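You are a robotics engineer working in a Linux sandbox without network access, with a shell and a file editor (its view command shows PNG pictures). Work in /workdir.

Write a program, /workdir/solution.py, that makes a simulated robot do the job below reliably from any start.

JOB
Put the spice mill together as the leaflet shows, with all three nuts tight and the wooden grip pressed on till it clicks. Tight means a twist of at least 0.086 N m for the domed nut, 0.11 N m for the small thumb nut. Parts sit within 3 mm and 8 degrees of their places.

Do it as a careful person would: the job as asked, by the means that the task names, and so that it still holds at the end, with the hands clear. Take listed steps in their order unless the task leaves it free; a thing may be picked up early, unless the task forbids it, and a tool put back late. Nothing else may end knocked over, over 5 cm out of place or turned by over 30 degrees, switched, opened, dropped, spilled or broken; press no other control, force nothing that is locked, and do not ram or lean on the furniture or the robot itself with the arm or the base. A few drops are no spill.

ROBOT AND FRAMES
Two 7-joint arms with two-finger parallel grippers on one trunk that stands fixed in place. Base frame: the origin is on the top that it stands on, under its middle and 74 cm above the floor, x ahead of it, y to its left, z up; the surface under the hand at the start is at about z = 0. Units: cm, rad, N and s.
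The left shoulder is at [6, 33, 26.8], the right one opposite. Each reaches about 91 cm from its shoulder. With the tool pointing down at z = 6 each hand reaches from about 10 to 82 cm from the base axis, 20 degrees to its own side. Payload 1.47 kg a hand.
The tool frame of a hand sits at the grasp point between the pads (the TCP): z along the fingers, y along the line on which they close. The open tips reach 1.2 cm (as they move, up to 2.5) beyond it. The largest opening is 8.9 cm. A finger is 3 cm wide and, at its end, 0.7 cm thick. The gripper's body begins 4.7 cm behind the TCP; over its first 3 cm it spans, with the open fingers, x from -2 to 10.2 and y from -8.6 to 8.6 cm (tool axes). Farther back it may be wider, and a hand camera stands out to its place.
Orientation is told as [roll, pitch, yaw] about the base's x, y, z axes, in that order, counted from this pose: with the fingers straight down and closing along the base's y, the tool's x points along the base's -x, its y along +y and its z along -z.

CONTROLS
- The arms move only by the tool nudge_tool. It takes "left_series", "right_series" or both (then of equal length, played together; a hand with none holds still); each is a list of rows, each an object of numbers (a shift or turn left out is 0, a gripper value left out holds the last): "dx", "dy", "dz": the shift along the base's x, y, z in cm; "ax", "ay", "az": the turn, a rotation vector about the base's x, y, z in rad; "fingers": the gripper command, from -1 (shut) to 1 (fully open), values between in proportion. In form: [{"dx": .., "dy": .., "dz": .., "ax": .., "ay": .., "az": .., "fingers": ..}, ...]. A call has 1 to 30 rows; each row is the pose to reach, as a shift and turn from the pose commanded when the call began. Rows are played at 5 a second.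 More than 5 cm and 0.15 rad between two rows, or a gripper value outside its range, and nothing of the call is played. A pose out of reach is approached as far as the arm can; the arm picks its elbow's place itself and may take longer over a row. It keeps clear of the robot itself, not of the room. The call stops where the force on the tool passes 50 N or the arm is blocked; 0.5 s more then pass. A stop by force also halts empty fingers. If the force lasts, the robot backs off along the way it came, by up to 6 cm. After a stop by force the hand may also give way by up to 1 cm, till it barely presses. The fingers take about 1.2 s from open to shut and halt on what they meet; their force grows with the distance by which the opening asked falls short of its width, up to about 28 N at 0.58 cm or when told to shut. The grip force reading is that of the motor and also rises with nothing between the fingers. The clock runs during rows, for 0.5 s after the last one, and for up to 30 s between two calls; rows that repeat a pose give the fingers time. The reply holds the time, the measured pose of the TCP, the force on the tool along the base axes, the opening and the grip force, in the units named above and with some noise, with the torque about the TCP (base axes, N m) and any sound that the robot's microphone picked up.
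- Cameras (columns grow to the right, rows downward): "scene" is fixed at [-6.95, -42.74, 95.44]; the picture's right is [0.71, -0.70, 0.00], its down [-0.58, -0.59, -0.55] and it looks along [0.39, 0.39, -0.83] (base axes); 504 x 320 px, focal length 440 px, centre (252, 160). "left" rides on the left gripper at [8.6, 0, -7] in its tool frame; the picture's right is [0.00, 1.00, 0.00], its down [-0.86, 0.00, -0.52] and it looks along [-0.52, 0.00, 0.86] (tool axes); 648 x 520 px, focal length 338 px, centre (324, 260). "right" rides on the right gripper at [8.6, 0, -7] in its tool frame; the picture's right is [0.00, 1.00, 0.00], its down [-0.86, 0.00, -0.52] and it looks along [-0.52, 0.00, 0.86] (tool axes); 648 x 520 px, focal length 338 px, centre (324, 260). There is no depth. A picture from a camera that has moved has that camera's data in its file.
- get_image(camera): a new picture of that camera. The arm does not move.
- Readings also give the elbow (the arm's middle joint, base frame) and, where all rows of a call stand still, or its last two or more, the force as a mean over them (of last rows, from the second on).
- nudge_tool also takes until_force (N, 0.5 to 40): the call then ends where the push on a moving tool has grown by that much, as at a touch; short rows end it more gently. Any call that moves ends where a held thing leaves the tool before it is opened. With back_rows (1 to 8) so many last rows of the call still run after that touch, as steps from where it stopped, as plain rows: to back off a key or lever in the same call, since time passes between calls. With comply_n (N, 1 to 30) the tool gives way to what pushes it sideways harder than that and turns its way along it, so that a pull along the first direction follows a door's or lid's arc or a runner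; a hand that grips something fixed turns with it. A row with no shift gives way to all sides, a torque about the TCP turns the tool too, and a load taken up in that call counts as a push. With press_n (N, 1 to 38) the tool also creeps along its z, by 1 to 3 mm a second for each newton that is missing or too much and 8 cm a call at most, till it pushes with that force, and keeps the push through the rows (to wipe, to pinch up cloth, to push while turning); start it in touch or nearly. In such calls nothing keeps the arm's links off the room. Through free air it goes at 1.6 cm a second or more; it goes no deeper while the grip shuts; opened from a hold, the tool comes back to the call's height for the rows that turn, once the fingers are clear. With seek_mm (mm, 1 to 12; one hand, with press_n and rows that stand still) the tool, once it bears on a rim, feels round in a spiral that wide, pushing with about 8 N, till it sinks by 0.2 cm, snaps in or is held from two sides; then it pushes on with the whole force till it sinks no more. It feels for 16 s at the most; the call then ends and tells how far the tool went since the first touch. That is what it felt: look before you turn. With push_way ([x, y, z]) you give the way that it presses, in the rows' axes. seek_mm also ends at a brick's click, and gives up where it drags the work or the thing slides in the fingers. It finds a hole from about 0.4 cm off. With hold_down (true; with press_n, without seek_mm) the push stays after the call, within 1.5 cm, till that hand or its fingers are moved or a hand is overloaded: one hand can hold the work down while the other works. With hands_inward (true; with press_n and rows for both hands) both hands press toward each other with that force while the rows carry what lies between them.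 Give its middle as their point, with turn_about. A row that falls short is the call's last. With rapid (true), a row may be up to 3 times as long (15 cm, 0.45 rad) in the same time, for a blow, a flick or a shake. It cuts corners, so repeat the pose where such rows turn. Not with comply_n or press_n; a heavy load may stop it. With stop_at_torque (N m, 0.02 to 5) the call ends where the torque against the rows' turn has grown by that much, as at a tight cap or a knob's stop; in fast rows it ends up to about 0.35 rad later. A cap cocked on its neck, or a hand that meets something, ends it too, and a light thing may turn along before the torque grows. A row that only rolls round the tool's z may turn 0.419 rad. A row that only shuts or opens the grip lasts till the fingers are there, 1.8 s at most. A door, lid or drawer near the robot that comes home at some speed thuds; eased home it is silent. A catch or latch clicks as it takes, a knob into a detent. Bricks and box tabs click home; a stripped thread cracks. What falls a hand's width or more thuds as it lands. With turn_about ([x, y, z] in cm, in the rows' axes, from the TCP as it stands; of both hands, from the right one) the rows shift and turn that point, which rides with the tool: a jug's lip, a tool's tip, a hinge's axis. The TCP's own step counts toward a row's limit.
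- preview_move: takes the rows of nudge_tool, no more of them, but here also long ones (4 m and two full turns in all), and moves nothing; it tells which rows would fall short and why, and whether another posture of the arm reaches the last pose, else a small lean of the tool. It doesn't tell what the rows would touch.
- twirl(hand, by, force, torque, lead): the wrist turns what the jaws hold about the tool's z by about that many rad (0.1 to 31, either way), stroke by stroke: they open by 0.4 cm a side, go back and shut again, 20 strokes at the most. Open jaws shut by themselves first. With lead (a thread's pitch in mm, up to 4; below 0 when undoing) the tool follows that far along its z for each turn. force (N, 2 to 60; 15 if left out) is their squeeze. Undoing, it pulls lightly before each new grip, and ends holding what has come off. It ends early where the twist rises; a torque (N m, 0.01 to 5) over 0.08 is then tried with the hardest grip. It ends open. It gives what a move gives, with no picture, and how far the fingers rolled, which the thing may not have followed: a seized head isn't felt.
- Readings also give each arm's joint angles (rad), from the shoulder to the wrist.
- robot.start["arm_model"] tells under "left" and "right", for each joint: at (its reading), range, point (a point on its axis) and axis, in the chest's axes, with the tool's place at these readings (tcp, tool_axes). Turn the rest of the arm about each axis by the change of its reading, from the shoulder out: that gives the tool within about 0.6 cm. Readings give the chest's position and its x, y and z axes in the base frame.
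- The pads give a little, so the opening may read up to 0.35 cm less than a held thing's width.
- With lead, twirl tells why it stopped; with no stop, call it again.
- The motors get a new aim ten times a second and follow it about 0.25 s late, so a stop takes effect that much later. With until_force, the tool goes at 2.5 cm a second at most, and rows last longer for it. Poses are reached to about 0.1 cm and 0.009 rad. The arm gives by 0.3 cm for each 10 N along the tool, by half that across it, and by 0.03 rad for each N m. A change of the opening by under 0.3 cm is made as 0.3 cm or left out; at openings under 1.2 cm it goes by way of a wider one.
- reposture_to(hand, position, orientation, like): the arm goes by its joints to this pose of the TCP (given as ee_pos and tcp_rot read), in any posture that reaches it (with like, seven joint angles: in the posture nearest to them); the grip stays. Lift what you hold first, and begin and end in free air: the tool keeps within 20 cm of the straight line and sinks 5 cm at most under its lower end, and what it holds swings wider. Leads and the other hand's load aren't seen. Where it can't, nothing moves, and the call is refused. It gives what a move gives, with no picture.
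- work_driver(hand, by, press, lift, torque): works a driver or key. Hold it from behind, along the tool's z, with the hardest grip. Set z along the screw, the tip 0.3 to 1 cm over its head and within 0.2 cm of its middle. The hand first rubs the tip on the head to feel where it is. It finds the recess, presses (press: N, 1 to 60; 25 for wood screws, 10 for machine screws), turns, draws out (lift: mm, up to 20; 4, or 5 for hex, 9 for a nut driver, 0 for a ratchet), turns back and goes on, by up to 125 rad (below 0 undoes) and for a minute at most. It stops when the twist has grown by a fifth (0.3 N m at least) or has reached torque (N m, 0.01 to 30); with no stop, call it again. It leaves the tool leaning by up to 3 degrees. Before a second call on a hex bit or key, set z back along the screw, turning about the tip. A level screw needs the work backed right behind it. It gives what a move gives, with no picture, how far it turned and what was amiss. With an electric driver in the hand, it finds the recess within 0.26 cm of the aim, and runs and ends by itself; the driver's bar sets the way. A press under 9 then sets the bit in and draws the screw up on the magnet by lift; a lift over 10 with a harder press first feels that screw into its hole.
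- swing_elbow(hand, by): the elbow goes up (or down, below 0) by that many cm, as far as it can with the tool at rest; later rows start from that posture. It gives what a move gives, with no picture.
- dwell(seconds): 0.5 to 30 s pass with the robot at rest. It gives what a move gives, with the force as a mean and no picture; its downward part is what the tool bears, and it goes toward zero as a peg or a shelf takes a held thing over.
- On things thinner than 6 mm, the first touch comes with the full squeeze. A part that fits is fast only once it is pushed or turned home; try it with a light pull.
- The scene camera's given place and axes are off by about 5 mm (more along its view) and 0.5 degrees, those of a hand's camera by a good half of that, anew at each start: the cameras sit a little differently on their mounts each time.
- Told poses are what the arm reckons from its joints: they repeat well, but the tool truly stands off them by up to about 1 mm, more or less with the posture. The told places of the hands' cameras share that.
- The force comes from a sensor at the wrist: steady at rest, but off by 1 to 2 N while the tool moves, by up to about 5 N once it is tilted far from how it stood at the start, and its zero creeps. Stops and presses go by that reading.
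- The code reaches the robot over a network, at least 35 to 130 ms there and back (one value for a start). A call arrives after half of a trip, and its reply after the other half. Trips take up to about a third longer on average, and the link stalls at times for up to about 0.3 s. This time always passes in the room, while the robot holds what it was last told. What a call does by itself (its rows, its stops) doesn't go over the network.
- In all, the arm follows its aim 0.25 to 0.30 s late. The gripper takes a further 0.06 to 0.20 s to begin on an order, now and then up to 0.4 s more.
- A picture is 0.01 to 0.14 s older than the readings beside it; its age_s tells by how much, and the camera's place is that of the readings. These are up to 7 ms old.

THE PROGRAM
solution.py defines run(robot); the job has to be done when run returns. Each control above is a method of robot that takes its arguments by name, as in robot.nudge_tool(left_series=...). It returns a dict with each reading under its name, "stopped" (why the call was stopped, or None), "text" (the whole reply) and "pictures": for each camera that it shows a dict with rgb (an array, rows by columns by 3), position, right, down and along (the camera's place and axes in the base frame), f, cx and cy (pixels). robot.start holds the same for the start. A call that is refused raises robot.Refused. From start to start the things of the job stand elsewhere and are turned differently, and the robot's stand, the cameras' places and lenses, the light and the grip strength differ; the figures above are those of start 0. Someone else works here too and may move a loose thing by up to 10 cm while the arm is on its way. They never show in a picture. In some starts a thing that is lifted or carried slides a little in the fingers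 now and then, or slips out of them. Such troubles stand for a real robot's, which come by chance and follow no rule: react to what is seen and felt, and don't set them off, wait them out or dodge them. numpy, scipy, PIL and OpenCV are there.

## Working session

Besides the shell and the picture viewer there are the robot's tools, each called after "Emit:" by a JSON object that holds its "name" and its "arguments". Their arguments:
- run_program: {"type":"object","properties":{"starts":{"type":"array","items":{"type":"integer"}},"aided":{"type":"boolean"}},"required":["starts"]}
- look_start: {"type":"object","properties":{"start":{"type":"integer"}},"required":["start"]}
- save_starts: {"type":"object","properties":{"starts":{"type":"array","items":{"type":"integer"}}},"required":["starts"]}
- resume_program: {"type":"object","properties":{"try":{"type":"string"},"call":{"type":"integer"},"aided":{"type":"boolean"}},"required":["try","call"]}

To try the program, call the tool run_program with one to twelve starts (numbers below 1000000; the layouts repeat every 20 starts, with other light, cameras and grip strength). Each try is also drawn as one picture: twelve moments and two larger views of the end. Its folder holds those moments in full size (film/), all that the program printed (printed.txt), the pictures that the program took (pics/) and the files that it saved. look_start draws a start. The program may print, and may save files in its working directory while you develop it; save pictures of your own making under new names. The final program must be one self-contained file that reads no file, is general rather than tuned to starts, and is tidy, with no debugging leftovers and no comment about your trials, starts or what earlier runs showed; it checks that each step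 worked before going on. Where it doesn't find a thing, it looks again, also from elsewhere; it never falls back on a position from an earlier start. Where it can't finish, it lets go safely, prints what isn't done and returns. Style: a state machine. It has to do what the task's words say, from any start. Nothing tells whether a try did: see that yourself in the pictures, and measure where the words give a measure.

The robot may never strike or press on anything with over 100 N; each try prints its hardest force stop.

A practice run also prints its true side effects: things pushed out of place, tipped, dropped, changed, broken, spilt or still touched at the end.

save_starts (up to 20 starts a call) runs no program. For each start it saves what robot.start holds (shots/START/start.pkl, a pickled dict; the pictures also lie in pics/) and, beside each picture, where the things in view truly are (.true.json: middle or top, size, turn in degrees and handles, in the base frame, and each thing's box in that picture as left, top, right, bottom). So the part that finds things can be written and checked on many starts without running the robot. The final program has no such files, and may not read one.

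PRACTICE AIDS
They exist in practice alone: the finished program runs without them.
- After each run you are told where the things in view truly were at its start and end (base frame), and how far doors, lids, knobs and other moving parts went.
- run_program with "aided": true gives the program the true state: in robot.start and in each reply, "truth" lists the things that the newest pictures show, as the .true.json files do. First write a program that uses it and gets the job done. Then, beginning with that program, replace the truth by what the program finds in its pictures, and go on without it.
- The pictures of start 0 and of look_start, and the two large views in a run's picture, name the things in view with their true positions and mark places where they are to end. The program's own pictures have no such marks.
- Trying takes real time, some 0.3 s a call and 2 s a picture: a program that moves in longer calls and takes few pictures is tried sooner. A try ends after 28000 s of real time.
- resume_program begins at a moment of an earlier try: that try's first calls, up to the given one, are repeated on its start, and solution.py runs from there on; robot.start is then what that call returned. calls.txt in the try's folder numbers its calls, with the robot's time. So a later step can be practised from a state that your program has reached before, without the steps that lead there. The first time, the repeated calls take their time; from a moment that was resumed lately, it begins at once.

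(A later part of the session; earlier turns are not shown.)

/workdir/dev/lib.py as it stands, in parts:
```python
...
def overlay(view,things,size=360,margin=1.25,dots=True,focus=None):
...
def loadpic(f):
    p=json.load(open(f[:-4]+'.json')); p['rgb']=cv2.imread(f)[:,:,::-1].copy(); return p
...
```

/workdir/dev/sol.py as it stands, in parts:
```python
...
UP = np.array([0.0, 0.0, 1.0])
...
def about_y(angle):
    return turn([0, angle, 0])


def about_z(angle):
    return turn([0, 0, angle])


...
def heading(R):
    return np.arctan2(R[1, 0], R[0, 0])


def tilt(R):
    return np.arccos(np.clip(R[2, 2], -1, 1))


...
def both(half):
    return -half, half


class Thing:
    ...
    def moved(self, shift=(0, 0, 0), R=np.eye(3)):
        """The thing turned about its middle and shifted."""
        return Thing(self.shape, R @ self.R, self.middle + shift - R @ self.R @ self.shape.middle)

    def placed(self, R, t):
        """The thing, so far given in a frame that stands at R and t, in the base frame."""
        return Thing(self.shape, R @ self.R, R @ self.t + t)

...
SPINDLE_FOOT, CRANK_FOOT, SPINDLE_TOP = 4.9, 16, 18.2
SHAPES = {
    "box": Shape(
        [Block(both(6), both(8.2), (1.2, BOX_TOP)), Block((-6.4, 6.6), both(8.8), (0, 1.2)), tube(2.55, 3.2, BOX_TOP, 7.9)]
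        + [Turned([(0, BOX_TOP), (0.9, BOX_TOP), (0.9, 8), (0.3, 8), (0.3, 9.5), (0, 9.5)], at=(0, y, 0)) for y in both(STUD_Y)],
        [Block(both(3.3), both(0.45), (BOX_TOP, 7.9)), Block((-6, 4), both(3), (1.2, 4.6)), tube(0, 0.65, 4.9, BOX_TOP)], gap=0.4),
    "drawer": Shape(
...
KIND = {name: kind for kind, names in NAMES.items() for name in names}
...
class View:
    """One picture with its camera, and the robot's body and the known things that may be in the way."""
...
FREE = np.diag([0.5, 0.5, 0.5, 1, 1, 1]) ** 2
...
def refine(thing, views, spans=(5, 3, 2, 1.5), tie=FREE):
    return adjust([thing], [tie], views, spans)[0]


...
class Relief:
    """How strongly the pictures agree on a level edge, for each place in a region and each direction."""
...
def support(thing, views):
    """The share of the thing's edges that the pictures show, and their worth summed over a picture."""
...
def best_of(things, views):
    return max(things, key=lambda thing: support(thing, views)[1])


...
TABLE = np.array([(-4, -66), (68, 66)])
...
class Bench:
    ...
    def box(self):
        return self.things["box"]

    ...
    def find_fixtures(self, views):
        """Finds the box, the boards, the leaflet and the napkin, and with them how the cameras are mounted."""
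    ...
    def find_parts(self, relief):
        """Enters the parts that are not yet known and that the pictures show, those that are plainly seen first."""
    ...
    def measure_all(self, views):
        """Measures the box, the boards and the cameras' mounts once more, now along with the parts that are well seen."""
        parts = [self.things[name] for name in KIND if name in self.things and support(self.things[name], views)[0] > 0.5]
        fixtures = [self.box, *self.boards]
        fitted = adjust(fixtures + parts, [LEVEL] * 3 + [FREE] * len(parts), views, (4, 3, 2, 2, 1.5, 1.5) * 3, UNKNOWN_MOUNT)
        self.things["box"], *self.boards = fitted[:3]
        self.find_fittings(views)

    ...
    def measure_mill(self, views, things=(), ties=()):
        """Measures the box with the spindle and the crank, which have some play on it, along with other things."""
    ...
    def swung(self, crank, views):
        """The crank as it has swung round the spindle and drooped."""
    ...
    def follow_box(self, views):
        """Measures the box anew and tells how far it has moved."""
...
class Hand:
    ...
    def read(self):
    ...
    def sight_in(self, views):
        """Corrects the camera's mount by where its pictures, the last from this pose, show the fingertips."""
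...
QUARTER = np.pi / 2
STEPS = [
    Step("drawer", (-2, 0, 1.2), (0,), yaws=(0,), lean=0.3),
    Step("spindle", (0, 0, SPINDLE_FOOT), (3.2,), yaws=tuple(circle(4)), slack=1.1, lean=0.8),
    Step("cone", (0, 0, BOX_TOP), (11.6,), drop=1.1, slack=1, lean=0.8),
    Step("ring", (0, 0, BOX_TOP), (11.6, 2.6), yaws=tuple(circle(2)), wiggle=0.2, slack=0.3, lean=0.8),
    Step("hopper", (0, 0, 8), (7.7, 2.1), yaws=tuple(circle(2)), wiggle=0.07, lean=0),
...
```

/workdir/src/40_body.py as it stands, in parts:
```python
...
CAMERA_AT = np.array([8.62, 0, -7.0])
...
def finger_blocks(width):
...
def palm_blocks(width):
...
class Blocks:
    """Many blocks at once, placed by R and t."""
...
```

```bash
cd /workdir; cat dev/lib.py; cat src/30_vision.py; cat src/50_search.py; cat runs/041_start167/pics/658_right.json
```

```text
import sys,time,pickle,json,glob; sys.path.insert(0,'/workdir/dev')
import build
exec(compile(build.source(),'/workdir/dev/sol.py','exec')); open('/workdir/dev/sol.py','w').write(build.source())
from data import survey as survey_data
from mont import mont
np.set_printoptions(precision=2,suppress=True,linewidth=200)
cv2.setNumThreads(1)
TRUE={'spice mill box':'box','spice drawer':'drawer','mill spindle':'spindle','cone burr':'cone','ring burr':'ring','red hopper':'hopper','hopper cover':'cover','spacer collar':'collar','iron crank':'crank','crank washer':'washer','small thumb nut':'thumb nut','domed nut':'domed nut','wooden crank grip':'grip','spice mill leaflet':'leaflet','burr board':'board','crank board':'board'}
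def overlay(view,things,size=360,margin=1.25,dots=True,focus=None):
    if not isinstance(things,list): things=[things]
    uv=view.project(focus if isinstance(focus,np.ndarray) else (focus or things[0]).skin)
    c=(uv.min(0)+uv.max(0))/2; s=size/((uv.max(0)-uv.min(0)).max()*margin)
    M=np.array([[-s,0,size/2+s*c[0]],[0,-s,size/2+s*c[1]]])
    im=cv2.warpAffine(view.rgb,M,(size,size),flags=cv2.INTER_CUBIC)[:,:,::-1].copy()
    if dots:
        for th in things:
            P,uv,n,l,co=outline(th,view)
            for p,e in zip(uv@M[:,:2].T+M[:,2],co):
                cv2.circle(im,tuple(np.round(p*16).astype(int)),14,(0,255,0) if e else (255,0,255),-1,cv2.LINE_AA,4)
    return im
def loadpic(f):
    p=json.load(open(f[:-4]+'.json')); p['rgb']=cv2.imread(f)[:,:,::-1].copy(); return p
S0=pickle.load(open('/workdir/shots/0/start.pkl','rb'))
CH={s:Chain(S0,s) for s in('left','right')}
def screens(l,side):
    out=[]
    for s in CH:
        R=from_angles(l[s+'_tcp_rot']); p=np.array(l[s+'_ee_pos']); w=l[s+'_grip_width']
        fb=finger_blocks(w); pb=palm_blocks(w); lb=CH[s].link_blocks(np.array(l[s+'_joint angles']))
        if s==side: out+=[Blocks(fb+pb[-4:],R,p,0.05),Blocks(lb[:2])]
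        else: out+=[Blocks(fb+pb,R,p),Blocks(lb)]
    return out
def err(tr,kind,th):
    t=min((t for t in tr if TRUE.get(t['name'])==kind),key=lambda t:np.linalg.norm(np.array(t['centre'][:2])-th.middle[:2]))
    return np.linalg.norm(np.array(t['centre'])-th.middle),t['tilt']
def tape(folder):
    out=[]
    with open(f'/workdir/runs/{folder}/tape.pkl','rb') as f:
        while True:
            try: out.append(pickle.load(f))
            except EOFError: return out
_dbg=open('/workdir/src/debug.py').read(); exec(_dbg[:_dbg.index('class Recorder')].replace('TRUE = ','_T = ')); exec(_dbg[_dbg.index('def compare'):_dbg.index('def instrument')])
class Replay:
    """plays a try's replies back"""
    class Refused(Exception): pass
    def __init__(s,folder,n):
        s.folder=folder; s.T={e[0]:e for e in tape(folder)}; s.n=n; s.start=S0; s.truth=[]
        fs=sorted(glob.glob(f'/workdir/runs/{folder}/pics/*.png'),key=lambda f:int(f.split('/')[-1].split('_')[0])); s.files=dict(zip([k for k in s.T if s.T[k][1]=='get_image'][::-1],fs[::-1]))
    def reply(s,n):
        r=dict(s.T[n][3])
        if s.T[n][1]=='get_image':
            side=s.T[n][2]['camera']; f=s.files[n]; assert side in f
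            r['pictures']={side:{**r['pictures'][side],'rgb':cv2.imread(f)[:,:,::-1].copy()}}; s.truth=r.get('truth') or s.truth
        return r
    def __getattr__(s,ctl):
        def call(**a):
            s.n+=1
            if s.n not in s.T or s.T[s.n][1]!=ctl: raise EOFError(f'diverged at {s.n}')
            if 'refused' in s.T[s.n][3]: raise s.Refused(s.T[s.n][3]['refused'])
            return s.reply(s.n)
        return call
def job_at(folder,n):
    k=max(k for k in (int(f.split('_')[-1][:-4]) for f in glob.glob(f'/workdir/runs/{folder}/snap_*.pkl')) if k<=n)
    job=Job(Replay(folder,k)); restore(job,pickle.load(open(f'/workdir/runs/{folder}/snap_{k}.pkl','rb'))); return job
def view_at(job,n):
    r=job.rig.robot; k=n
    while r.T[k][1]=='get_image' or 'refused' in r.T[k][3]: k-=1
    job.rig.reply=r.T[k][3]
    for h in job.rig.hands: h.read()
    r.n=n-1; return (job.left if r.T[n][2]['camera']=='left' else job.right).picture()
def pics_in(job,a,b): return [n for n in range(a,b+1) if job.rig.robot.T[n][1]=='get_image']
# ---------------------------------------------------------------- pictures and fits

class View:
    """One picture with its camera, and the robot's body and the known things that may be in the way."""

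    def __init__(self, picture, side, mount, body, things):
        self.side, self.rgb, self.body, self.things = side, picture["rgb"], body, things
        self.told = np.array(picture["position"], float), np.array([picture[k] for k in ("right", "down", "along")], float).T
        self.f, self.centre = picture["f"], np.array([picture["cx"], picture["cy"]]) - 0.5
        self.tone = cv2.GaussianBlur(np.sqrt(self.rgb.astype(np.float32) + 6), (0, 0), 0.7)
        self.set_mount(mount)

    def set_mount(self, mount):
        eye, R = self.told
        self.mount, self.eye, self.R = mount, eye + R @ mount[:3], R @ turn(mount[3:])

    def project(self, P):
        Q = (P - self.eye) @ self.R
        return self.f * Q[..., :2] / np.maximum(Q[..., 2:], 0.01) + self.centre

    def rays(self, uv):
        flat = (uv - self.centre) / self.f
        return np.concatenate([flat, np.ones(flat.shape[:-1] + (1,))], -1) @ self.R.T

    def sees(self, P, shape=None):
        seen = (np.abs(self.project(P) - self.centre) < self.centre - 4).all(1)
        seen[seen] = in_sight(P[seen], self.eye, self.body, self.things, shape)
        return seen

    def colours(self, P, shape=None):
        """Logarithms of red, green and blue at those of the points that are in sight."""
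        P = P[self.sees(P, shape)]
        return np.log(sample(self.rgb, self.project(P)[None])[0] + 8.0) if len(P) else np.zeros((0, 3))

    @cached_property
    def edgels(self):
        """The picture's edge pixels, with the directions and the strengths of their edges."""
        gx, gy = (cv2.Sobel(self.tone, cv2.CV_32F, *d, scale=0.125) for d in ((1, 0), (0, 1)))
        v, u = np.nonzero(cv2.Canny((200 * gx).astype(np.int16), (200 * gy).astype(np.int16), 25, 25, L2gradient=True))
        gx, gy = gx[v, u], gy[v, u]
        across = 0.5 * np.arctan2(2 * (gx * gy).sum(1), (gx ** 2 - gy ** 2).sum(1))
        power = (gx ** 2 + gy ** 2).sum(1)
        return np.c_[u, v], np.c_[-np.sin(across), np.cos(across)], power / (power + 0.6)


def in_sight(P, eye, body, things, shape):
    """Which points, lying on the given shape, are hidden neither by the robot nor by other things."""
    seen = np.ones(len(P), bool)
    for screen in [*body, *(thing for thing in things.values() if thing.shape is not shape)]:
        if seen.any():
            seen[seen] = ~screen.hides(P[seen], eye)
    return seen


def sample(image, uv):
    uv = uv.astype(np.float32)
    return cv2.remap(image, uv[..., 0], uv[..., 1], cv2.INTER_LINEAR, borderMode=cv2.BORDER_REPLICATE)


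def edges_seen(thing, view):
    """The thing's edges that a picture shows, in its own frame, with their lengths as seen."""
    eye = thing.own(view.eye)
    P, along, out, length, contour = thing.shape.edges(eye)
    seen = np.sqrt(np.maximum(1 - (along * unit(P - eye)).sum(1) ** 2, 0))
    keep = (seen > 0.25) & view.sees(thing.at(P + 0.05 * out), thing.shape)
    return P[keep], along[keep], out[keep], (length * seen)[keep], contour[keep]


def outline(thing, view, edges=None):
    """The thing's edges in a picture: points, pixels, outward normals, lengths as seen, and which are contours."""
    P, along, out, length, contour = edges or edges_seen(thing, view)
    P, along, out = thing.at(P), along @ thing.R.T, out @ thing.R.T
    uv = view.project(P)
    normal = unit((view.project(P + 0.01 * along) - uv)[:, ::-1] * [1, -1])
    normal *= np.where(((view.project(P + 0.01 * out) - uv) * normal).sum(1) < 0, -1, 1)[:, None]
    return P, uv, normal, length, contour


def matches(thing, view, edges, span):
    """For each edge: its point, pixels moved per cm, the distance to the picture's edge, and a weight."""
    P, uv, normal, length, contour = outline(thing, view, edges)
    if len(P) < 3:
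        return np.zeros((0, 8))
    s = np.arange(-span - 1, span + 1.01, 0.5)
    profile = sample(view.tone, uv[:, None] + normal[:, None] * s[:, None])
    slope, s = np.linalg.norm(profile[:, 2:] - profile[:, :-2], axis=2), s[1:-1]
    peak = (slope[:, 1:-1] >= slope[:, :-2]) & (slope[:, 1:-1] > slope[:, 2:])
    merit = peak * np.sqrt(slope[:, 1:-1]) * np.exp(-0.5 * (s[1:-1] / (0.8 * span)) ** 2)
    i, k, found = np.arange(len(P)), merit.argmax(1) + 1, merit.max(1) > 0
    before, top, after = slope[i, k - 1], slope[i, k], slope[i, k + 1]
    offset = s[k] + 0.25 * (before - after) / np.minimum(before - 2 * top + after, -1e-6)
    weight = 4 * length * np.where(contour, 1, 0.6) * top ** 2 / (top ** 2 + 0.6)
    Q = (P - view.eye) @ view.R
    gain = (np.c_[normal, -(normal * Q[:, :2]).sum(1) / Q[:, 2]] * view.f / Q[:, 2:]) @ view.R.T
    return np.c_[P, gain, offset, weight][found]


def solve(J, offset, weight, span, stiffness, pull):
    x = np.zeros(J.shape[1])
    for scale in (1.0, 0.6, 0.35, 0.35):
        w = weight / (1 + ((offset - J @ x) / (scale * max(span, 2))) ** 2) ** 2
        x = np.linalg.solve(stiffness + (J.T * w) @ J, (J.T * w) @ offset - stiffness @ pull)
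    return x


# Ties hold a fit to where it began: one over the variances of its shift and its turn.
FREE = np.diag([0.5, 0.5, 0.5, 1, 1, 1]) ** 2
LEVEL = np.diag([0.5, 0.5, 300, 3000, 3000, 1]) ** 2
STANDING = np.diag([1, 1, 30, 50, 50, 300]) ** 2
SHIFT_ONLY = np.diag([1, 1, 300, 3000, 3000, 3000]) ** 2

# How far a fitted part may shift and turn at its foot, against the box.
LOOSE_SPINDLE, HELD_SPINDLE = (0.04, 0.04, 0.03, 0.02, 0.02, 0.003), (0.04, 0.04, 0.03, 0.004, 0.004, 0.003)
SWINGING = (0.06, 0.06, 0.1, 0.05, 0.05, 0.3)

# How a camera's mount shifts its line of sight at the fingertips, where the line is well known.
AT_TIPS = np.array([[1, 0, 0, 0, 12, -1.4], [0, 1, -0.115, -12.2, 0, 0]])
UNKNOWN_MOUNT = np.diag([3, 3, 3, 200, 200, 200]) ** 2 + 300 ** 2 * AT_TIPS.T @ AT_TIPS
KNOWN_MOUNT = np.diag([30, 30, 30, 400, 400, 400]) ** 2 + 300 ** 2 * AT_TIPS.T @ AT_TIPS


def fingertips(views, near):
    """The pixel between the ends of the black, nearly shut fingers, in pictures by one camera."""
    u, v = near.astype(int) - (50, 35)
    light = np.median([view.tone[v:v + 80, u:u + 100].mean(2) for view in views], 0)
    black, bright = np.percentile(light, [5, 70])
    dark = np.clip(2 - 3 * (light - black) / (bright - black), 0, 1)
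    top = np.clip((dark.sum(1) > 15).argmax(), 4, 55)
    rows, columns = dark[top - 4:top + 6].sum(1), dark[top + 5:top + 25].sum(0)
    return np.array([u + columns @ np.arange(100) / columns.sum(), v + top + 5.5 - rows.sum() / rows[-1]])


def grip_tie(closing, axis, free_spin, free_pivot):
    """A held part may shift a little between the pads, and perhaps spin or pivot on them, but stays square to them."""
    frame = np.array([closing, np.cross(closing, axis), axis])
    turns = [10 if free_pivot else 1500, 1500, 10 if free_spin else 1500]
    return block_diag(14 ** 2 * np.eye(3), frame.T @ np.diag(turns) ** 2 @ frame)


def jointed(base, parts, plays):
    """One tie for a level base and for parts that have some play on it."""
    rows = np.zeros((len(parts), 6, len(parts) + 1, 6))
    for k, (part, play) in enumerate(zip(parts, plays)):
        for column, thing, sign in ((0, base, -1), (k + 1, part, 1)):
            rows[k, :, column] = np.eye(6)
            rows[k, :3, column, 3:] = np.cross(np.eye(3), part.t - thing.middle).T
            rows[k, :, column] *= sign / np.array(play)[:, None]
    rows = rows.reshape(-1, 6 * len(parts) + 6)
    return rows.T @ rows + block_diag(LEVEL, np.zeros((len(rows), len(rows))))


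def adjust(things, ties, views, spans, mount_tie=None):
    """Moves things onto their edges in the pictures. With a tie for the cameras' mounts, these give way too."""
    sides = sorted({view.side for view in views}) if mount_tie is not None else []
    stiffness, first = block_diag(*ties, *[mount_tie] * len(sides)), things
    drift = np.zeros((len(sides), 6))
    for k, span in enumerate(spans):
        if k % 3 == 0:
            pairs = [(i, view, edges_seen(thing, view)) for i, thing in enumerate(things) for view in views]
        rows = []
        for i, view, edges in pairs:
            M = matches(things[i], view, edges, span)
            P, gain, J = M[:, :3], M[:, 3:6], np.zeros((len(M), len(things) + len(sides), 6))
            J[:, i] = np.c_[gain, np.cross(P - things[i].middle, gain)]
            if sides:
                J[:, len(things) + sides.index(view.side)] = -np.c_[gain @ view.R, np.cross(P - view.eye, gain) @ view.R]
            rows.append(np.c_[J.reshape(len(M), len(stiffness)), M[:, 6:]])
        A = np.vstack(rows)
        pull = [np.r_[a.middle - b.middle, turn_vector(a.R @ b.R.T)] for a, b in zip(things, first)]
        x = solve(A[:, :-2], A[:, -2], A[:, -1], span, stiffness, np.concatenate([*pull, *drift])).reshape(-1, 6)
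        things = [thing.moved(step[:3], turn(step[3:])) for thing, step in zip(things, x)]
        drift += x[len(things):]
        for view in views if sides else []:
            view.set_mount(view.mount + x[len(things) + sides.index(view.side)])
    return things


def refine(thing, views, spans=(5, 3, 2, 1.5), tie=FREE):
    return adjust([thing], [tie], views, spans)[0]


# ---------------------------------------------------------------- searching for things

class Relief:
    """How strongly the pictures agree on a level edge, for each place in a region and each direction."""
    WAYS, RISE = 8, 0.6

    def __init__(self, views, lo, hi, cell):
        self.views, self.lo, self.cell = views, np.array(lo, float), cell
        self.size = np.ceil((np.array(hi) - lo) / cell).astype(int)
        self.layers, self.sight = {}, {}

    def covers(self, point):
        return ((point[:2] > self.lo - 4) & (point[:2] < self.lo + self.size * self.cell + 4)).all()

    def weights(self, z):
        """For each picture, how well it sees each place at about this height."""
        z = 3 * (z // 3) + 1.5
        if z not in self.sight:
            coarse = self.size // 5 + 1
            axes = [self.lo[k] + (np.arange(coarse[k]) + 0.5) * self.size[k] * self.cell / coarse[k] for k in (0, 1)]
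            P = np.stack(np.meshgrid(*axes, [z], indexing="ij"), -1).reshape(-1, 3)
            maps = [view.sees(P) * np.maximum(unit(view.eye - P)[:, 2], 0) ** 2 for view in self.views]
            self.sight[z] = [m.reshape(coarse).astype(np.float32) for m in maps]
        return [cv2.resize(m, self.size[::-1]) for m in self.sight[z]]

    def layer(self, level):
        if level not in self.layers:
            z = level * self.RISE
            total, weights = np.zeros((self.WAYS, *self.size), np.float32), self.weights(z)
            for view, weight in zip(self.views, weights):
                uv, along, strength = view.edgels
                a, b = (ray * (z - view.eye[2]) / np.minimum(ray[:, 2:], -1e-3)
                        for ray in (view.rays(uv), view.rays(uv + along)))
                cells = np.round(((a + view.eye)[:, :2] - self.lo) / self.cell).astype(int)
                k = np.flatnonzero(((cells >= 0) & (cells < self.size)).all(1))
                k = k[np.argsort(strength[k])]
                marks = np.zeros(total.shape, np.float32)
                way = self.way(b[k] - a[k])
                for step, share in ((-1, 0.6), (1, 0.6), (0, 1)):
                    marks[(way + step) % self.WAYS, cells[k, 0], cells[k, 1]] = share * strength[k]
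                for plane, marked in zip(total, marks):
                    plane += weight * np.maximum(marked, 0.75 * cv2.dilate(marked, np.ones((3, 3))))
            total /= sum(weights) + 0.4
            self.layers[level] = (255 * np.maximum(total - 0.5 * total.mean(0), 0)).astype(np.uint8)
        return self.layers[level]

    def way(self, along):
        return np.round(np.arctan2(along[:, 1], along[:, 0]) * self.WAYS / np.pi).astype(int) % self.WAYS

    def score(self, thing):
        """How well the thing's edges are met when it is shifted to each place."""
        P, along, _, length, contour = thing.shape.edges(thing.own(thing.middle + 300 * UP))
        P, along = thing.at(P), along @ thing.R.T
        share = np.cumsum(length * np.hypot(along[:, 0], along[:, 1]) * np.where(contour, 1, 0.5) * (P[:, 2] < self.ceiling))
        k = np.searchsorted(share, (np.arange(64) + 0.5) / 64 * share[-1])
        total = np.zeros(self.size, np.uint16)
        for (i, j), z, way in zip(np.round(P[k, :2] / self.cell).astype(int), P[k, 2], self.way(along[k])):
            source = self.layer(int(round(z / self.RISE)))[way, max(i, 0):self.size[0] + min(i, 0), max(j, 0):self.size[1] + min(j, 0)]
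            total[max(-i, 0):max(-i, 0) + source.shape[0], max(-j, 0):max(-j, 0) + source.shape[1]] += source
        return (total >> 6).astype(np.uint8)

    def peaks(self, poses, count, each, taken=()):
        """A thing's few best poses at each of the best places that are not taken."""
        self.ceiling = min(pose.t[2] for pose in poses) + 9
        maps = np.zeros((len(poses), *self.size), np.uint8)
        for k, pose in enumerate(poses):
            maps[k] = self.score(pose)
        best, reach, places = maps.max(0), int(0.8 / self.cell), []
        for thing in taken:
            cells = np.round((thing.skin[:, :2] - self.lo) / self.cell).astype(np.int32)
            cv2.fillConvexPoly(best, cv2.convexHull(cells[:, ::-1].copy()), 0)
        for _ in range(count):
            i, j = np.unravel_index(best.argmax(), best.shape)
            i0, j0 = max(i - reach, 0), max(j - reach, 0)
            window = maps[:, i0:i + reach + 1, j0:j + reach + 1]
            places.append([])
            for k in np.argsort(window.max((1, 2)))[::-1][:each]:
                spot = self.lo + self.cell * np.add(np.unravel_index(window[k].argmax(), window.shape[1:]), (i0, j0))
                places[-1].append(poses[k].moved([*spot, 0]))
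            best[max(i - 2 * reach, 0):i + 2 * reach + 1, max(j - 2 * reach, 0):j + 2 * reach + 1] = 0
        return places


def resting(shape, R, floor):
    """The shape turned by R, with its middle over the origin and its lowest point on the floor."""
    return Thing(shape, R, [*-(R @ shape.middle)[:2], floor - (shape.skin @ R[2]).min()])


def leanings(*rings):
    return [turn(angle * np.array([np.cos(a), np.sin(a), 0])) for angle, count in rings for a in circle(count)]


def overturned(name):
    """How else a large part may lie after a fall."""
    side, head = [turn([angle, 0, 0]) for angle in both(np.pi / 2)], [turn([np.pi, 0, 0])]
    ways = {"crank": side, "drawer": side + head, "ring": side[:1] + [about_y(np.pi / 2)],
            "hopper": head + [about_y(1.35) @ about_z(roll) for roll in (0, *both(0.35))]}
    return [about_z(a) @ R for a in circle(40) for R in ways.get(name, ())]


@lru_cache(None)
def poses_of(name, floors=(0, BOARD_TOP), fallen=False):
    """The ways in which a thing may stand or lie."""
    if name in ("box", "board"):
        return [resting(SHAPES[name], about_z(a), 0) for a in circle(96)[:48]]
    if name == "leaflet":
        return [resting(SHAPES[name], about_z(a), 0) for a in np.linspace(-0.3, 0.3, 16)]
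    tipped = leanings((0, 1), (0.35, 6))
    if name == "drawer":
        turns = [about_z(a) for a in circle(48)]
    elif name == "hopper":
        turns = [lean @ about_z(a) for a in circle(36)[:18] for lean in leanings((0, 1), (0.2, 4))]
    elif name == "crank":
        turns = [about_z(a) @ turn(v) for a in circle(40)
                 for v in ([0, 0, 0], [0.55, 0, 0], [-0.55, 0, 0], [0, 0.17, 0], [0, -0.17, 0], [np.pi, 0, 0])]
    elif name == "spindle":
        turns = leanings((np.pi / 2, 48))
    elif name == "ring":
        turns = [lean @ about_z(a) for a in circle(8)[:4] for lean in tipped + leanings((np.pi, 1))]
    elif name in ("cover", "washer"):
        turns = tipped + leanings((2.8, 6) if name == "cover" else (0.7, 8))
    else:
        turns = tipped + leanings((0.65, 10), (1.15, 12), (np.pi / 2, 16), (2.4, 10), (np.pi, 1))
    return [resting(SHAPES[name], R, floor) for R in turns + overturned(name) * fallen for floor in floors]


def support(thing, views):
    """The share of the thing's edges that the pictures show, and their worth summed over a picture."""
    found = whole = count = 0
    for view in views:
        P, uv, normal, length, contour = outline(thing, view)
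        if len(P) < 8:
            continue
        along = normal[:, ::-1] * [1, -1]
        line = sample(view.tone, uv[:, None] + normal[:, None] * np.array([-1.2, -0.6, 0, 0.6, 1.2])[:, None])
        across = (((line[:, 2:] - line[:, :3]) / 1.2) ** 2).sum(2).max(1)
        ends = sample(view.tone, uv[:, None] + along[:, None] * np.array([-0.8, 0.8])[:, None])
        askew = (((ends[:, 1] - ends[:, 0]) / 1.6) ** 2).sum(1)
        weight = length * np.where(contour, 1, 0.5)
        found, whole, count = found + weight @ (across / (across + 6 * askew + 0.5)), whole + weight.sum(), count + 1
    return (found / whole, (found - 0.3 * whole) / (count + 0.5)) if count else (0, 0)


def best_views(thing, views):
    """Up to five pictures that show the thing largest and most freely."""
    P = thing.dots(20)
    worth = [view.sees(P, thing.shape).mean() / distance(view.eye, thing.middle) for view in views]
    return [views[k] for k in np.argsort(worth)[::-1][:5] if worth[k] > 0]


def best_of(things, views):
    return max(things, key=lambda thing: support(thing, views)[1])


def tint(colours, wood):
    """Lightness, redness and yellowness against the table's wood."""
    return (colours - wood) @ np.array([[1 / 3, 1, 0], [1 / 3, -1, 1], [1 / 3, 0, -1]])


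def shade(thing, views, woods):
    """The thing's usual tint, and its greyest: the sides of a steel part mirror the table."""
    P = thing.dots(150)
    seen = [tint(view.colours(P[~thing.hides(P, view.eye)], thing.shape), woods[view.side]) for view in views]
    seen = [np.percentile(tints, [50, 10], 0) for tints in seen if len(tints) > 5]
    usual, least = np.median(seen, 0) if seen else np.full((2, 3), 9.0)
    return usual, np.r_[usual[0], least[1:]]


def wood_colour(views):
    P = np.stack(np.meshgrid(np.linspace(5, 50, 30), np.linspace(-55, 55, 60), [0]), -1).reshape(-1, 3)
    colours = np.vstack([view.colours(P) for view in views])
    warmth = colours[:, 0] - colours[:, 2]
    low, high = np.percentile(warmth, [50, 85])
    return np.median(colours[(warmth > low) & (warmth < high)], 0)


def keyed(kind, thing, views):
    """The part turned about its axis to where the pictures show its tabs or its square."""
    key, period = KEYS[kind]
    angles = np.arange(-0.5, 0.5, 0.05 / period) * period
    seen = best_of([Thing(key, thing.R @ about_z(a), thing.t) for a in angles], views)
    return Thing(thing.shape, seen.R, thing.t)


{"position": [53.08, -14.36, 31.74], "right": [-0.6433, -0.7657, 0.0002], "down": [-0.2969, 0.2497, 0.9217], "along": [-0.7057, 0.5929, -0.3879], "f": 337.6, "cx": 324.0, "cy": 260.0, "age_s": 0.068}
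```

```bash
cd /workdir; cat src/40_body.py | head -70; cat > dev/bare.py <<'E'
from lib import *
def tool_of(pic):
    C=np.array([pic[k] for k in('right','down','along')],float).T
    T=np.array([[0,1,0],[-0.857,0,-0.515],[-0.515,0,0.857]]).T
    R=C@np.linalg.inv(T); u,s,vt=np.linalg.svd(R); R=u@vt
    return np.array(pic['position'])-R@CAMERA_AT,R
def bare_view(f,things,mounts,width=0.5,other=None,other_width=0.5):
    pic=loadpic(f); side='left' if 'left' in f.split('/')[-1] else 'right'
    p,R=tool_of(pic); body=[Blocks(finger_blocks(width)+palm_blocks(width)[-4:],R,p,0.06)]
    if other:
        p2,R2=tool_of(loadpic(other)); body.append(Blocks(finger_blocks(other_width)+palm_blocks(other_width),R2,p2))
    return View(pic,side,mounts.get(side,np.zeros(6)),body,things)
def bare_survey(folder):
    fs=sorted(glob.glob(f'/workdir/runs/{folder}/pics/*.png'),key=lambda f:int(f.split('/')[-1].split('_')[0]))
    fs=[f for f in fs if 'scene' not in f and not f.split('/')[-1].startswith('000')][:12]
    b=Bench(); views=[bare_view(f,b.things,{}) for f in fs]
    for side in('left','right'):
        own=[v for v in views if v.side==side]
        class H: pass
        h=H(); h.p,h.R=tool_of(dict(position=own[-1].told[0],right=own[-1].told[1][:,0],down=own[-1].told[1][:,1],along=own[-1].told[1][:,2])); h.width=0.5; h.mount=np.zeros(6)
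        Hand.sight_in(h,own)
    print([f.split('/')[-1] for f in fs], b.find_fixtures(views))
    b.find_parts(Relief(views,*TABLE,0.25)); b.measure_all(views)
    return b,{v.side:v.mount for v in views}
E
cd dev; export OMP_NUM_THREADS=1 OPENBLAS_NUM_THREADS=1; python - <<'E'
from bare import *
b,m=bare_survey('041_start167')
print(b.box.t,heading(b.box.R),m)
pickle.dump((b.box.R,b.box.t,m),open('/tmp/s167.pkl','wb'))
E
```

```text
# ---------------------------------------------------------------- the robot's own body

DOWN = np.diag([-1.0, 1.0, -1.0])
CAMERA_AT = np.array([8.62, 0, -7.0])
SIGHT = 0.42  # a hand's camera sees freely past the fingers at this angle to them
WIDEST = 8.9


def tool_axes(yaw, lean=0.0):
    """Fingers down; a positive lean lifts the camera's side of the hand."""
    return about_z(yaw) @ about_y(lean) @ DOWN


def from_angles(angles):
    return about_z(angles[2]) @ about_y(angles[1]) @ turn([angles[0], 0, 0]) @ DOWN


def to_angles(R):
    M = R @ DOWN
    return [np.arctan2(M[2, 1], M[2, 2]), np.arcsin(np.clip(-M[2, 0], -1, 1)), heading(M)]


def camera_pose(target, span, bearing, slant, upright):
    """The tool's pose for looking at a point from this bearing, with the camera over or under the fingers."""
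    R = tool_axes(bearing, SIGHT + slant) if upright else tool_axes(bearing + np.pi, SIGHT - slant)
    return target - R @ (CAMERA_AT + span * np.array([-np.sin(SIGHT), 0, np.cos(SIGHT)])), R


def tip_reach(width):
    """How far the fingertips stand beyond the TCP at this opening."""
    return np.sqrt(30.25 - (width / 2 - 0.9) ** 2) - 2.99


def finger_blocks(width):
    tip, blocks = tip_reach(width), []
    for s in both(1):
        inner = s * width / 2
        blocks += [Block(both(1.5), (inner, inner + s * 0.7), (tip - 4.2, tip)),
                   Block(both(0.8), (inner + s * 0.3, inner + s * 1.35), (tip - 4.2, tip - 0.85)),
                   Block(both(0.9), (inner + s * 0.2, inner + s * 1.9), (tip - 5.2, tip - 3.3))]
    return blocks


def palm_blocks(width):
    tip = tip_reach(width)
    blocks = [Block((-2.1, 2.4), both(5.3), (-9, -4.7)), Block(both(4.4), both(4.6), (-20, -9)),
              Block((-6, -3), both(1.8), (-12, -8)), Block((2, 9.5), both(2.2), (-13.5, -8)),
              Block((7, 10.5), both(2.4), (-10.5, -6.3))]
    for s in both(1):
        blocks += [Block(both(0.8), (0, s * 4.3), (-2.2, 0), at=(0, s * (width / 2 + 1.7), tip - 4.2), R=turn([-s * 0.6, 0, 0])),
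                   Block(both(0.8), (0, s * min(width / 2 + 5.3, 8.7)), (-9, tip - 6.6))]
    return blocks


@lru_cache(None)
def finger_dots(width):
    return np.vstack([block.lines(0.45)[:, :3] for block in finger_blocks(width)])


@lru_cache(None)
def palm_dots(width):
    return np.vstack([block.lines(1.2)[:, :3] for block in palm_blocks(width)] + [palm_blocks(width)[0].skin(1.2)])


def link_block(a, b, radius):
    return Block(both(radius), both(radius), (-radius / 2, np.linalg.norm(b - a) + radius / 2), at=a, R=swing(UP, unit(b - a)))


class Blocks:
    """Many blocks at once, placed by R and t."""
['005_left.png', '008_left.png', '010_left.png', '012_left.png', '015_left.png', '017_left.png', '024_right.png', '027_right.png', '029_right.png', '032_right.png', '034_right.png', '037_right.png'] True
[35.32  2.8   0.01] -0.005089102896556249 {'left': array([ 0.01, -0.21,  0.04,  0.  ,  0.  ,  0.  ]), 'right': array([-0.21,  0.08, -0.75, -0.  ,  0.01, -0.  ])}
```

```bash
cd /workdir/dev; export OMP_NUM_THREADS=1 OPENBLAS_NUM_THREADS=1; cat > c167.py <<'E'
from bare import *
R,t,m=pickle.load(open('/tmp/s167.pkl','rb'))
b=Bench(); b.things['box']=Thing(SHAPES['box'],R,t)
D='/workdir/runs/041_start167/pics/'
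for s in STEPS[:9]:
    b.things[s.name]=Thing(SHAPES[KIND[s.name]],np.eye(3),s.seat).placed(R,t); b.fitted.append(s.name)
def V(n,w=0.5,o=None,ow=0.5): return bare_view(D+n+'.png',b.things,m,w,o and D+o+'.png',ow)
E
python - <<'E'
exec(open('c167.py').read())
rows=[]
for views in ([V('657_left',4.4,'658_right',0),V('658_right',0,'657_left',4.4)],[V('662_left'),V('664_left')]):
    print('box moved',b.follow_box(views)); b.measure_mill(views); print(b.box.t,heading(b.box.R))
    seat=Thing(SHAPES['crank'],b.box.R@about_z(-QUARTER),b.box.t+CRANK_FOOT*UP)
    seated=b.swung(seat,views)
    raised=best_of([refine(seat.moved(s*UP),views,(3,2,1.5),FREE) for s in (0.5,0.9,1.3,1.8,2.4,3)],views)
    t0=time.time()
    ways=[Thing(seat.shape,seat.R@about_z(sw)@about_y(dr),seat.t+h*UP) for sw,dr,h in product((0,*both(0.1),*both(0.2)),(0,0.1,0.2,0.3),(0.7,1.1,1.5,2))]
    ways.sort(key=lambda w:-support(w,views)[1])
    hung=best_of([refine(w,views,(4,3,2,1.5),FREE) for w in ways[:8]],views)
    print(time.time()-t0)
    for n,th in (('seated',seated),('raised',raised),('hung',hung)):
        print(n,th.t,np.degrees(tilt(th.R)),np.degrees(heading(th.R)),support(th,views))
    rows+=[overlay(v,th,400,focus=hung) for v in views for th in (seated,raised,hung)]
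cv2.imwrite('/tmp/o.png',np.vstack([np.hstack(rows[i:i+3]) for i in range(0,12,3)]))
E
```

```text
box moved 0.17504895822821803
[35.29  2.76  0.01] -0.005640714170228024
0.33370399475097656
seated [35.29  2.77 16.02] 7.30274718185932 -91.07696133761435 (np.float64(0.3257883134424176), np.float64(0.6675747633927444))
raised [35.29  2.82 17.32] 1.0320254626750491 -89.74055990780643 (np.float64(0.3561031147766403), np.float64(1.4838660807099173))
hung [35.3   2.93 17.22] 20.673756648173153 -90.72491602856132 (np.float64(0.7564845056302585), np.float64(11.633540941759344))
box moved 0.017663977910316455
[35.27  2.76  0.01] -0.004921632611614075
0.29669952392578125
seated [35.3   2.79 16.03] 10.345200262092838 -90.93280131589022 (np.float64(0.41117907992358893), np.float64(3.1157704071878127))
raised [35.28  2.78 17.07] 1.7993378204148667 -91.10311161692525 (np.float64(0.3225087329595166), np.float64(0.6248988576977084))
hung [35.3   2.95 17.27] 20.913210983563463 -90.69783564995299 (np.float64(0.7457849989779048), np.float64(11.819653017394398))
```

View /tmp/o.png

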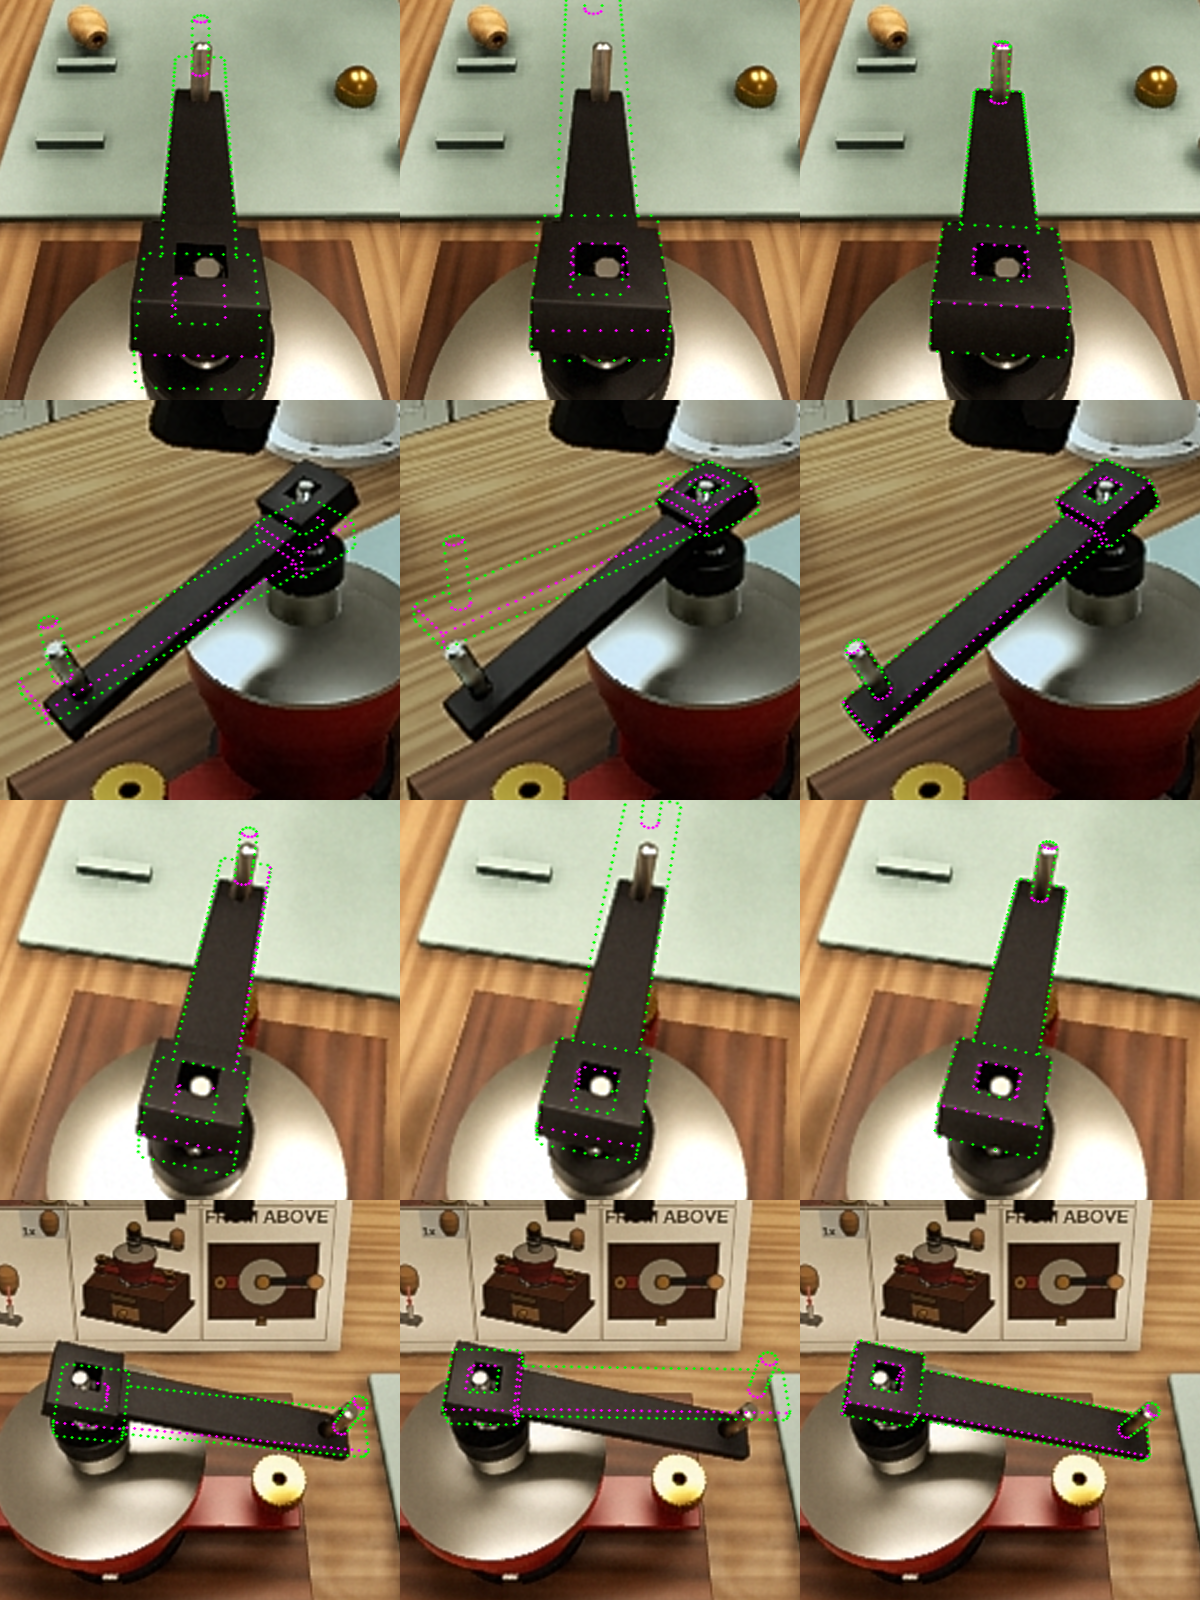

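```bash
cd /workdir; ls runs/041_start167/pics | grep png | awk -F_ '$1>=770' | sort -n | tr '\n' ' '; cd dev; python - <<'E'
exec(open('c167.py').read())
fs=sorted(glob.glob(D+'*.png'),key=lambda f:int(f.split('/')[-1].split('_')[0]))
fs=[f for f in fs if int(f.split('/')[-1].split('_')[0])>=770][:24]
w=Thing(SHAPES['washer'],np.eye(3),[17.1,4.8,0]); ims=[]
for f in fs:
    v=bare_view(f,{},m); p,R=tool_of(loadpic(f))
    im=overlay(v,w,270,margin=5); cv2.putText(im,f.split('/')[-1][:-4]+' z%.1f t%.2f'%(p[2],np.arccos(-R[2,2])),(5,20),0,0.5,(255,255,255)); ims.append(im)
cv2.imwrite('/tmp/o.png',np.vstack([np.hstack(ims[i:i+6]) for i in range(0,24,6)]))
E
```

```text
771_right.png 775_right.png 784_left.png 792_left.png 794_left.png 797_left.png 805_left.png 807_left.png 810_left.png 818_left.png 820_left.png 824_left.png 832_left.png 834_left.png 837_left.png 850_left.png 854_left.png 863_right.png 872_right.png 874_right.png 877_right.png 885_right.png 889_right.png 895_right.png 903_right.png 907_right.png 916_left.png 924_left.png 928_left.png 933_left.png 941_left.png 945_left.png 952_right.png 960_right.png 965_right.png 970_right.png 978_right.png 982_right.png 990_left.png 998_left.png 1002_left.png 1010_right.png 1019_right.png 1023_right.png 1026_right.png 1034_right.png 1036_right.png 1039_right.png 1047_right.png 1051_right.png 1057_right.png 1065_right.png 1069_right.png 1076_right.png 1084_right.png 1088_right.png 1094_right.png 1102_right.png 1106_right.png 1112_right.png 
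```

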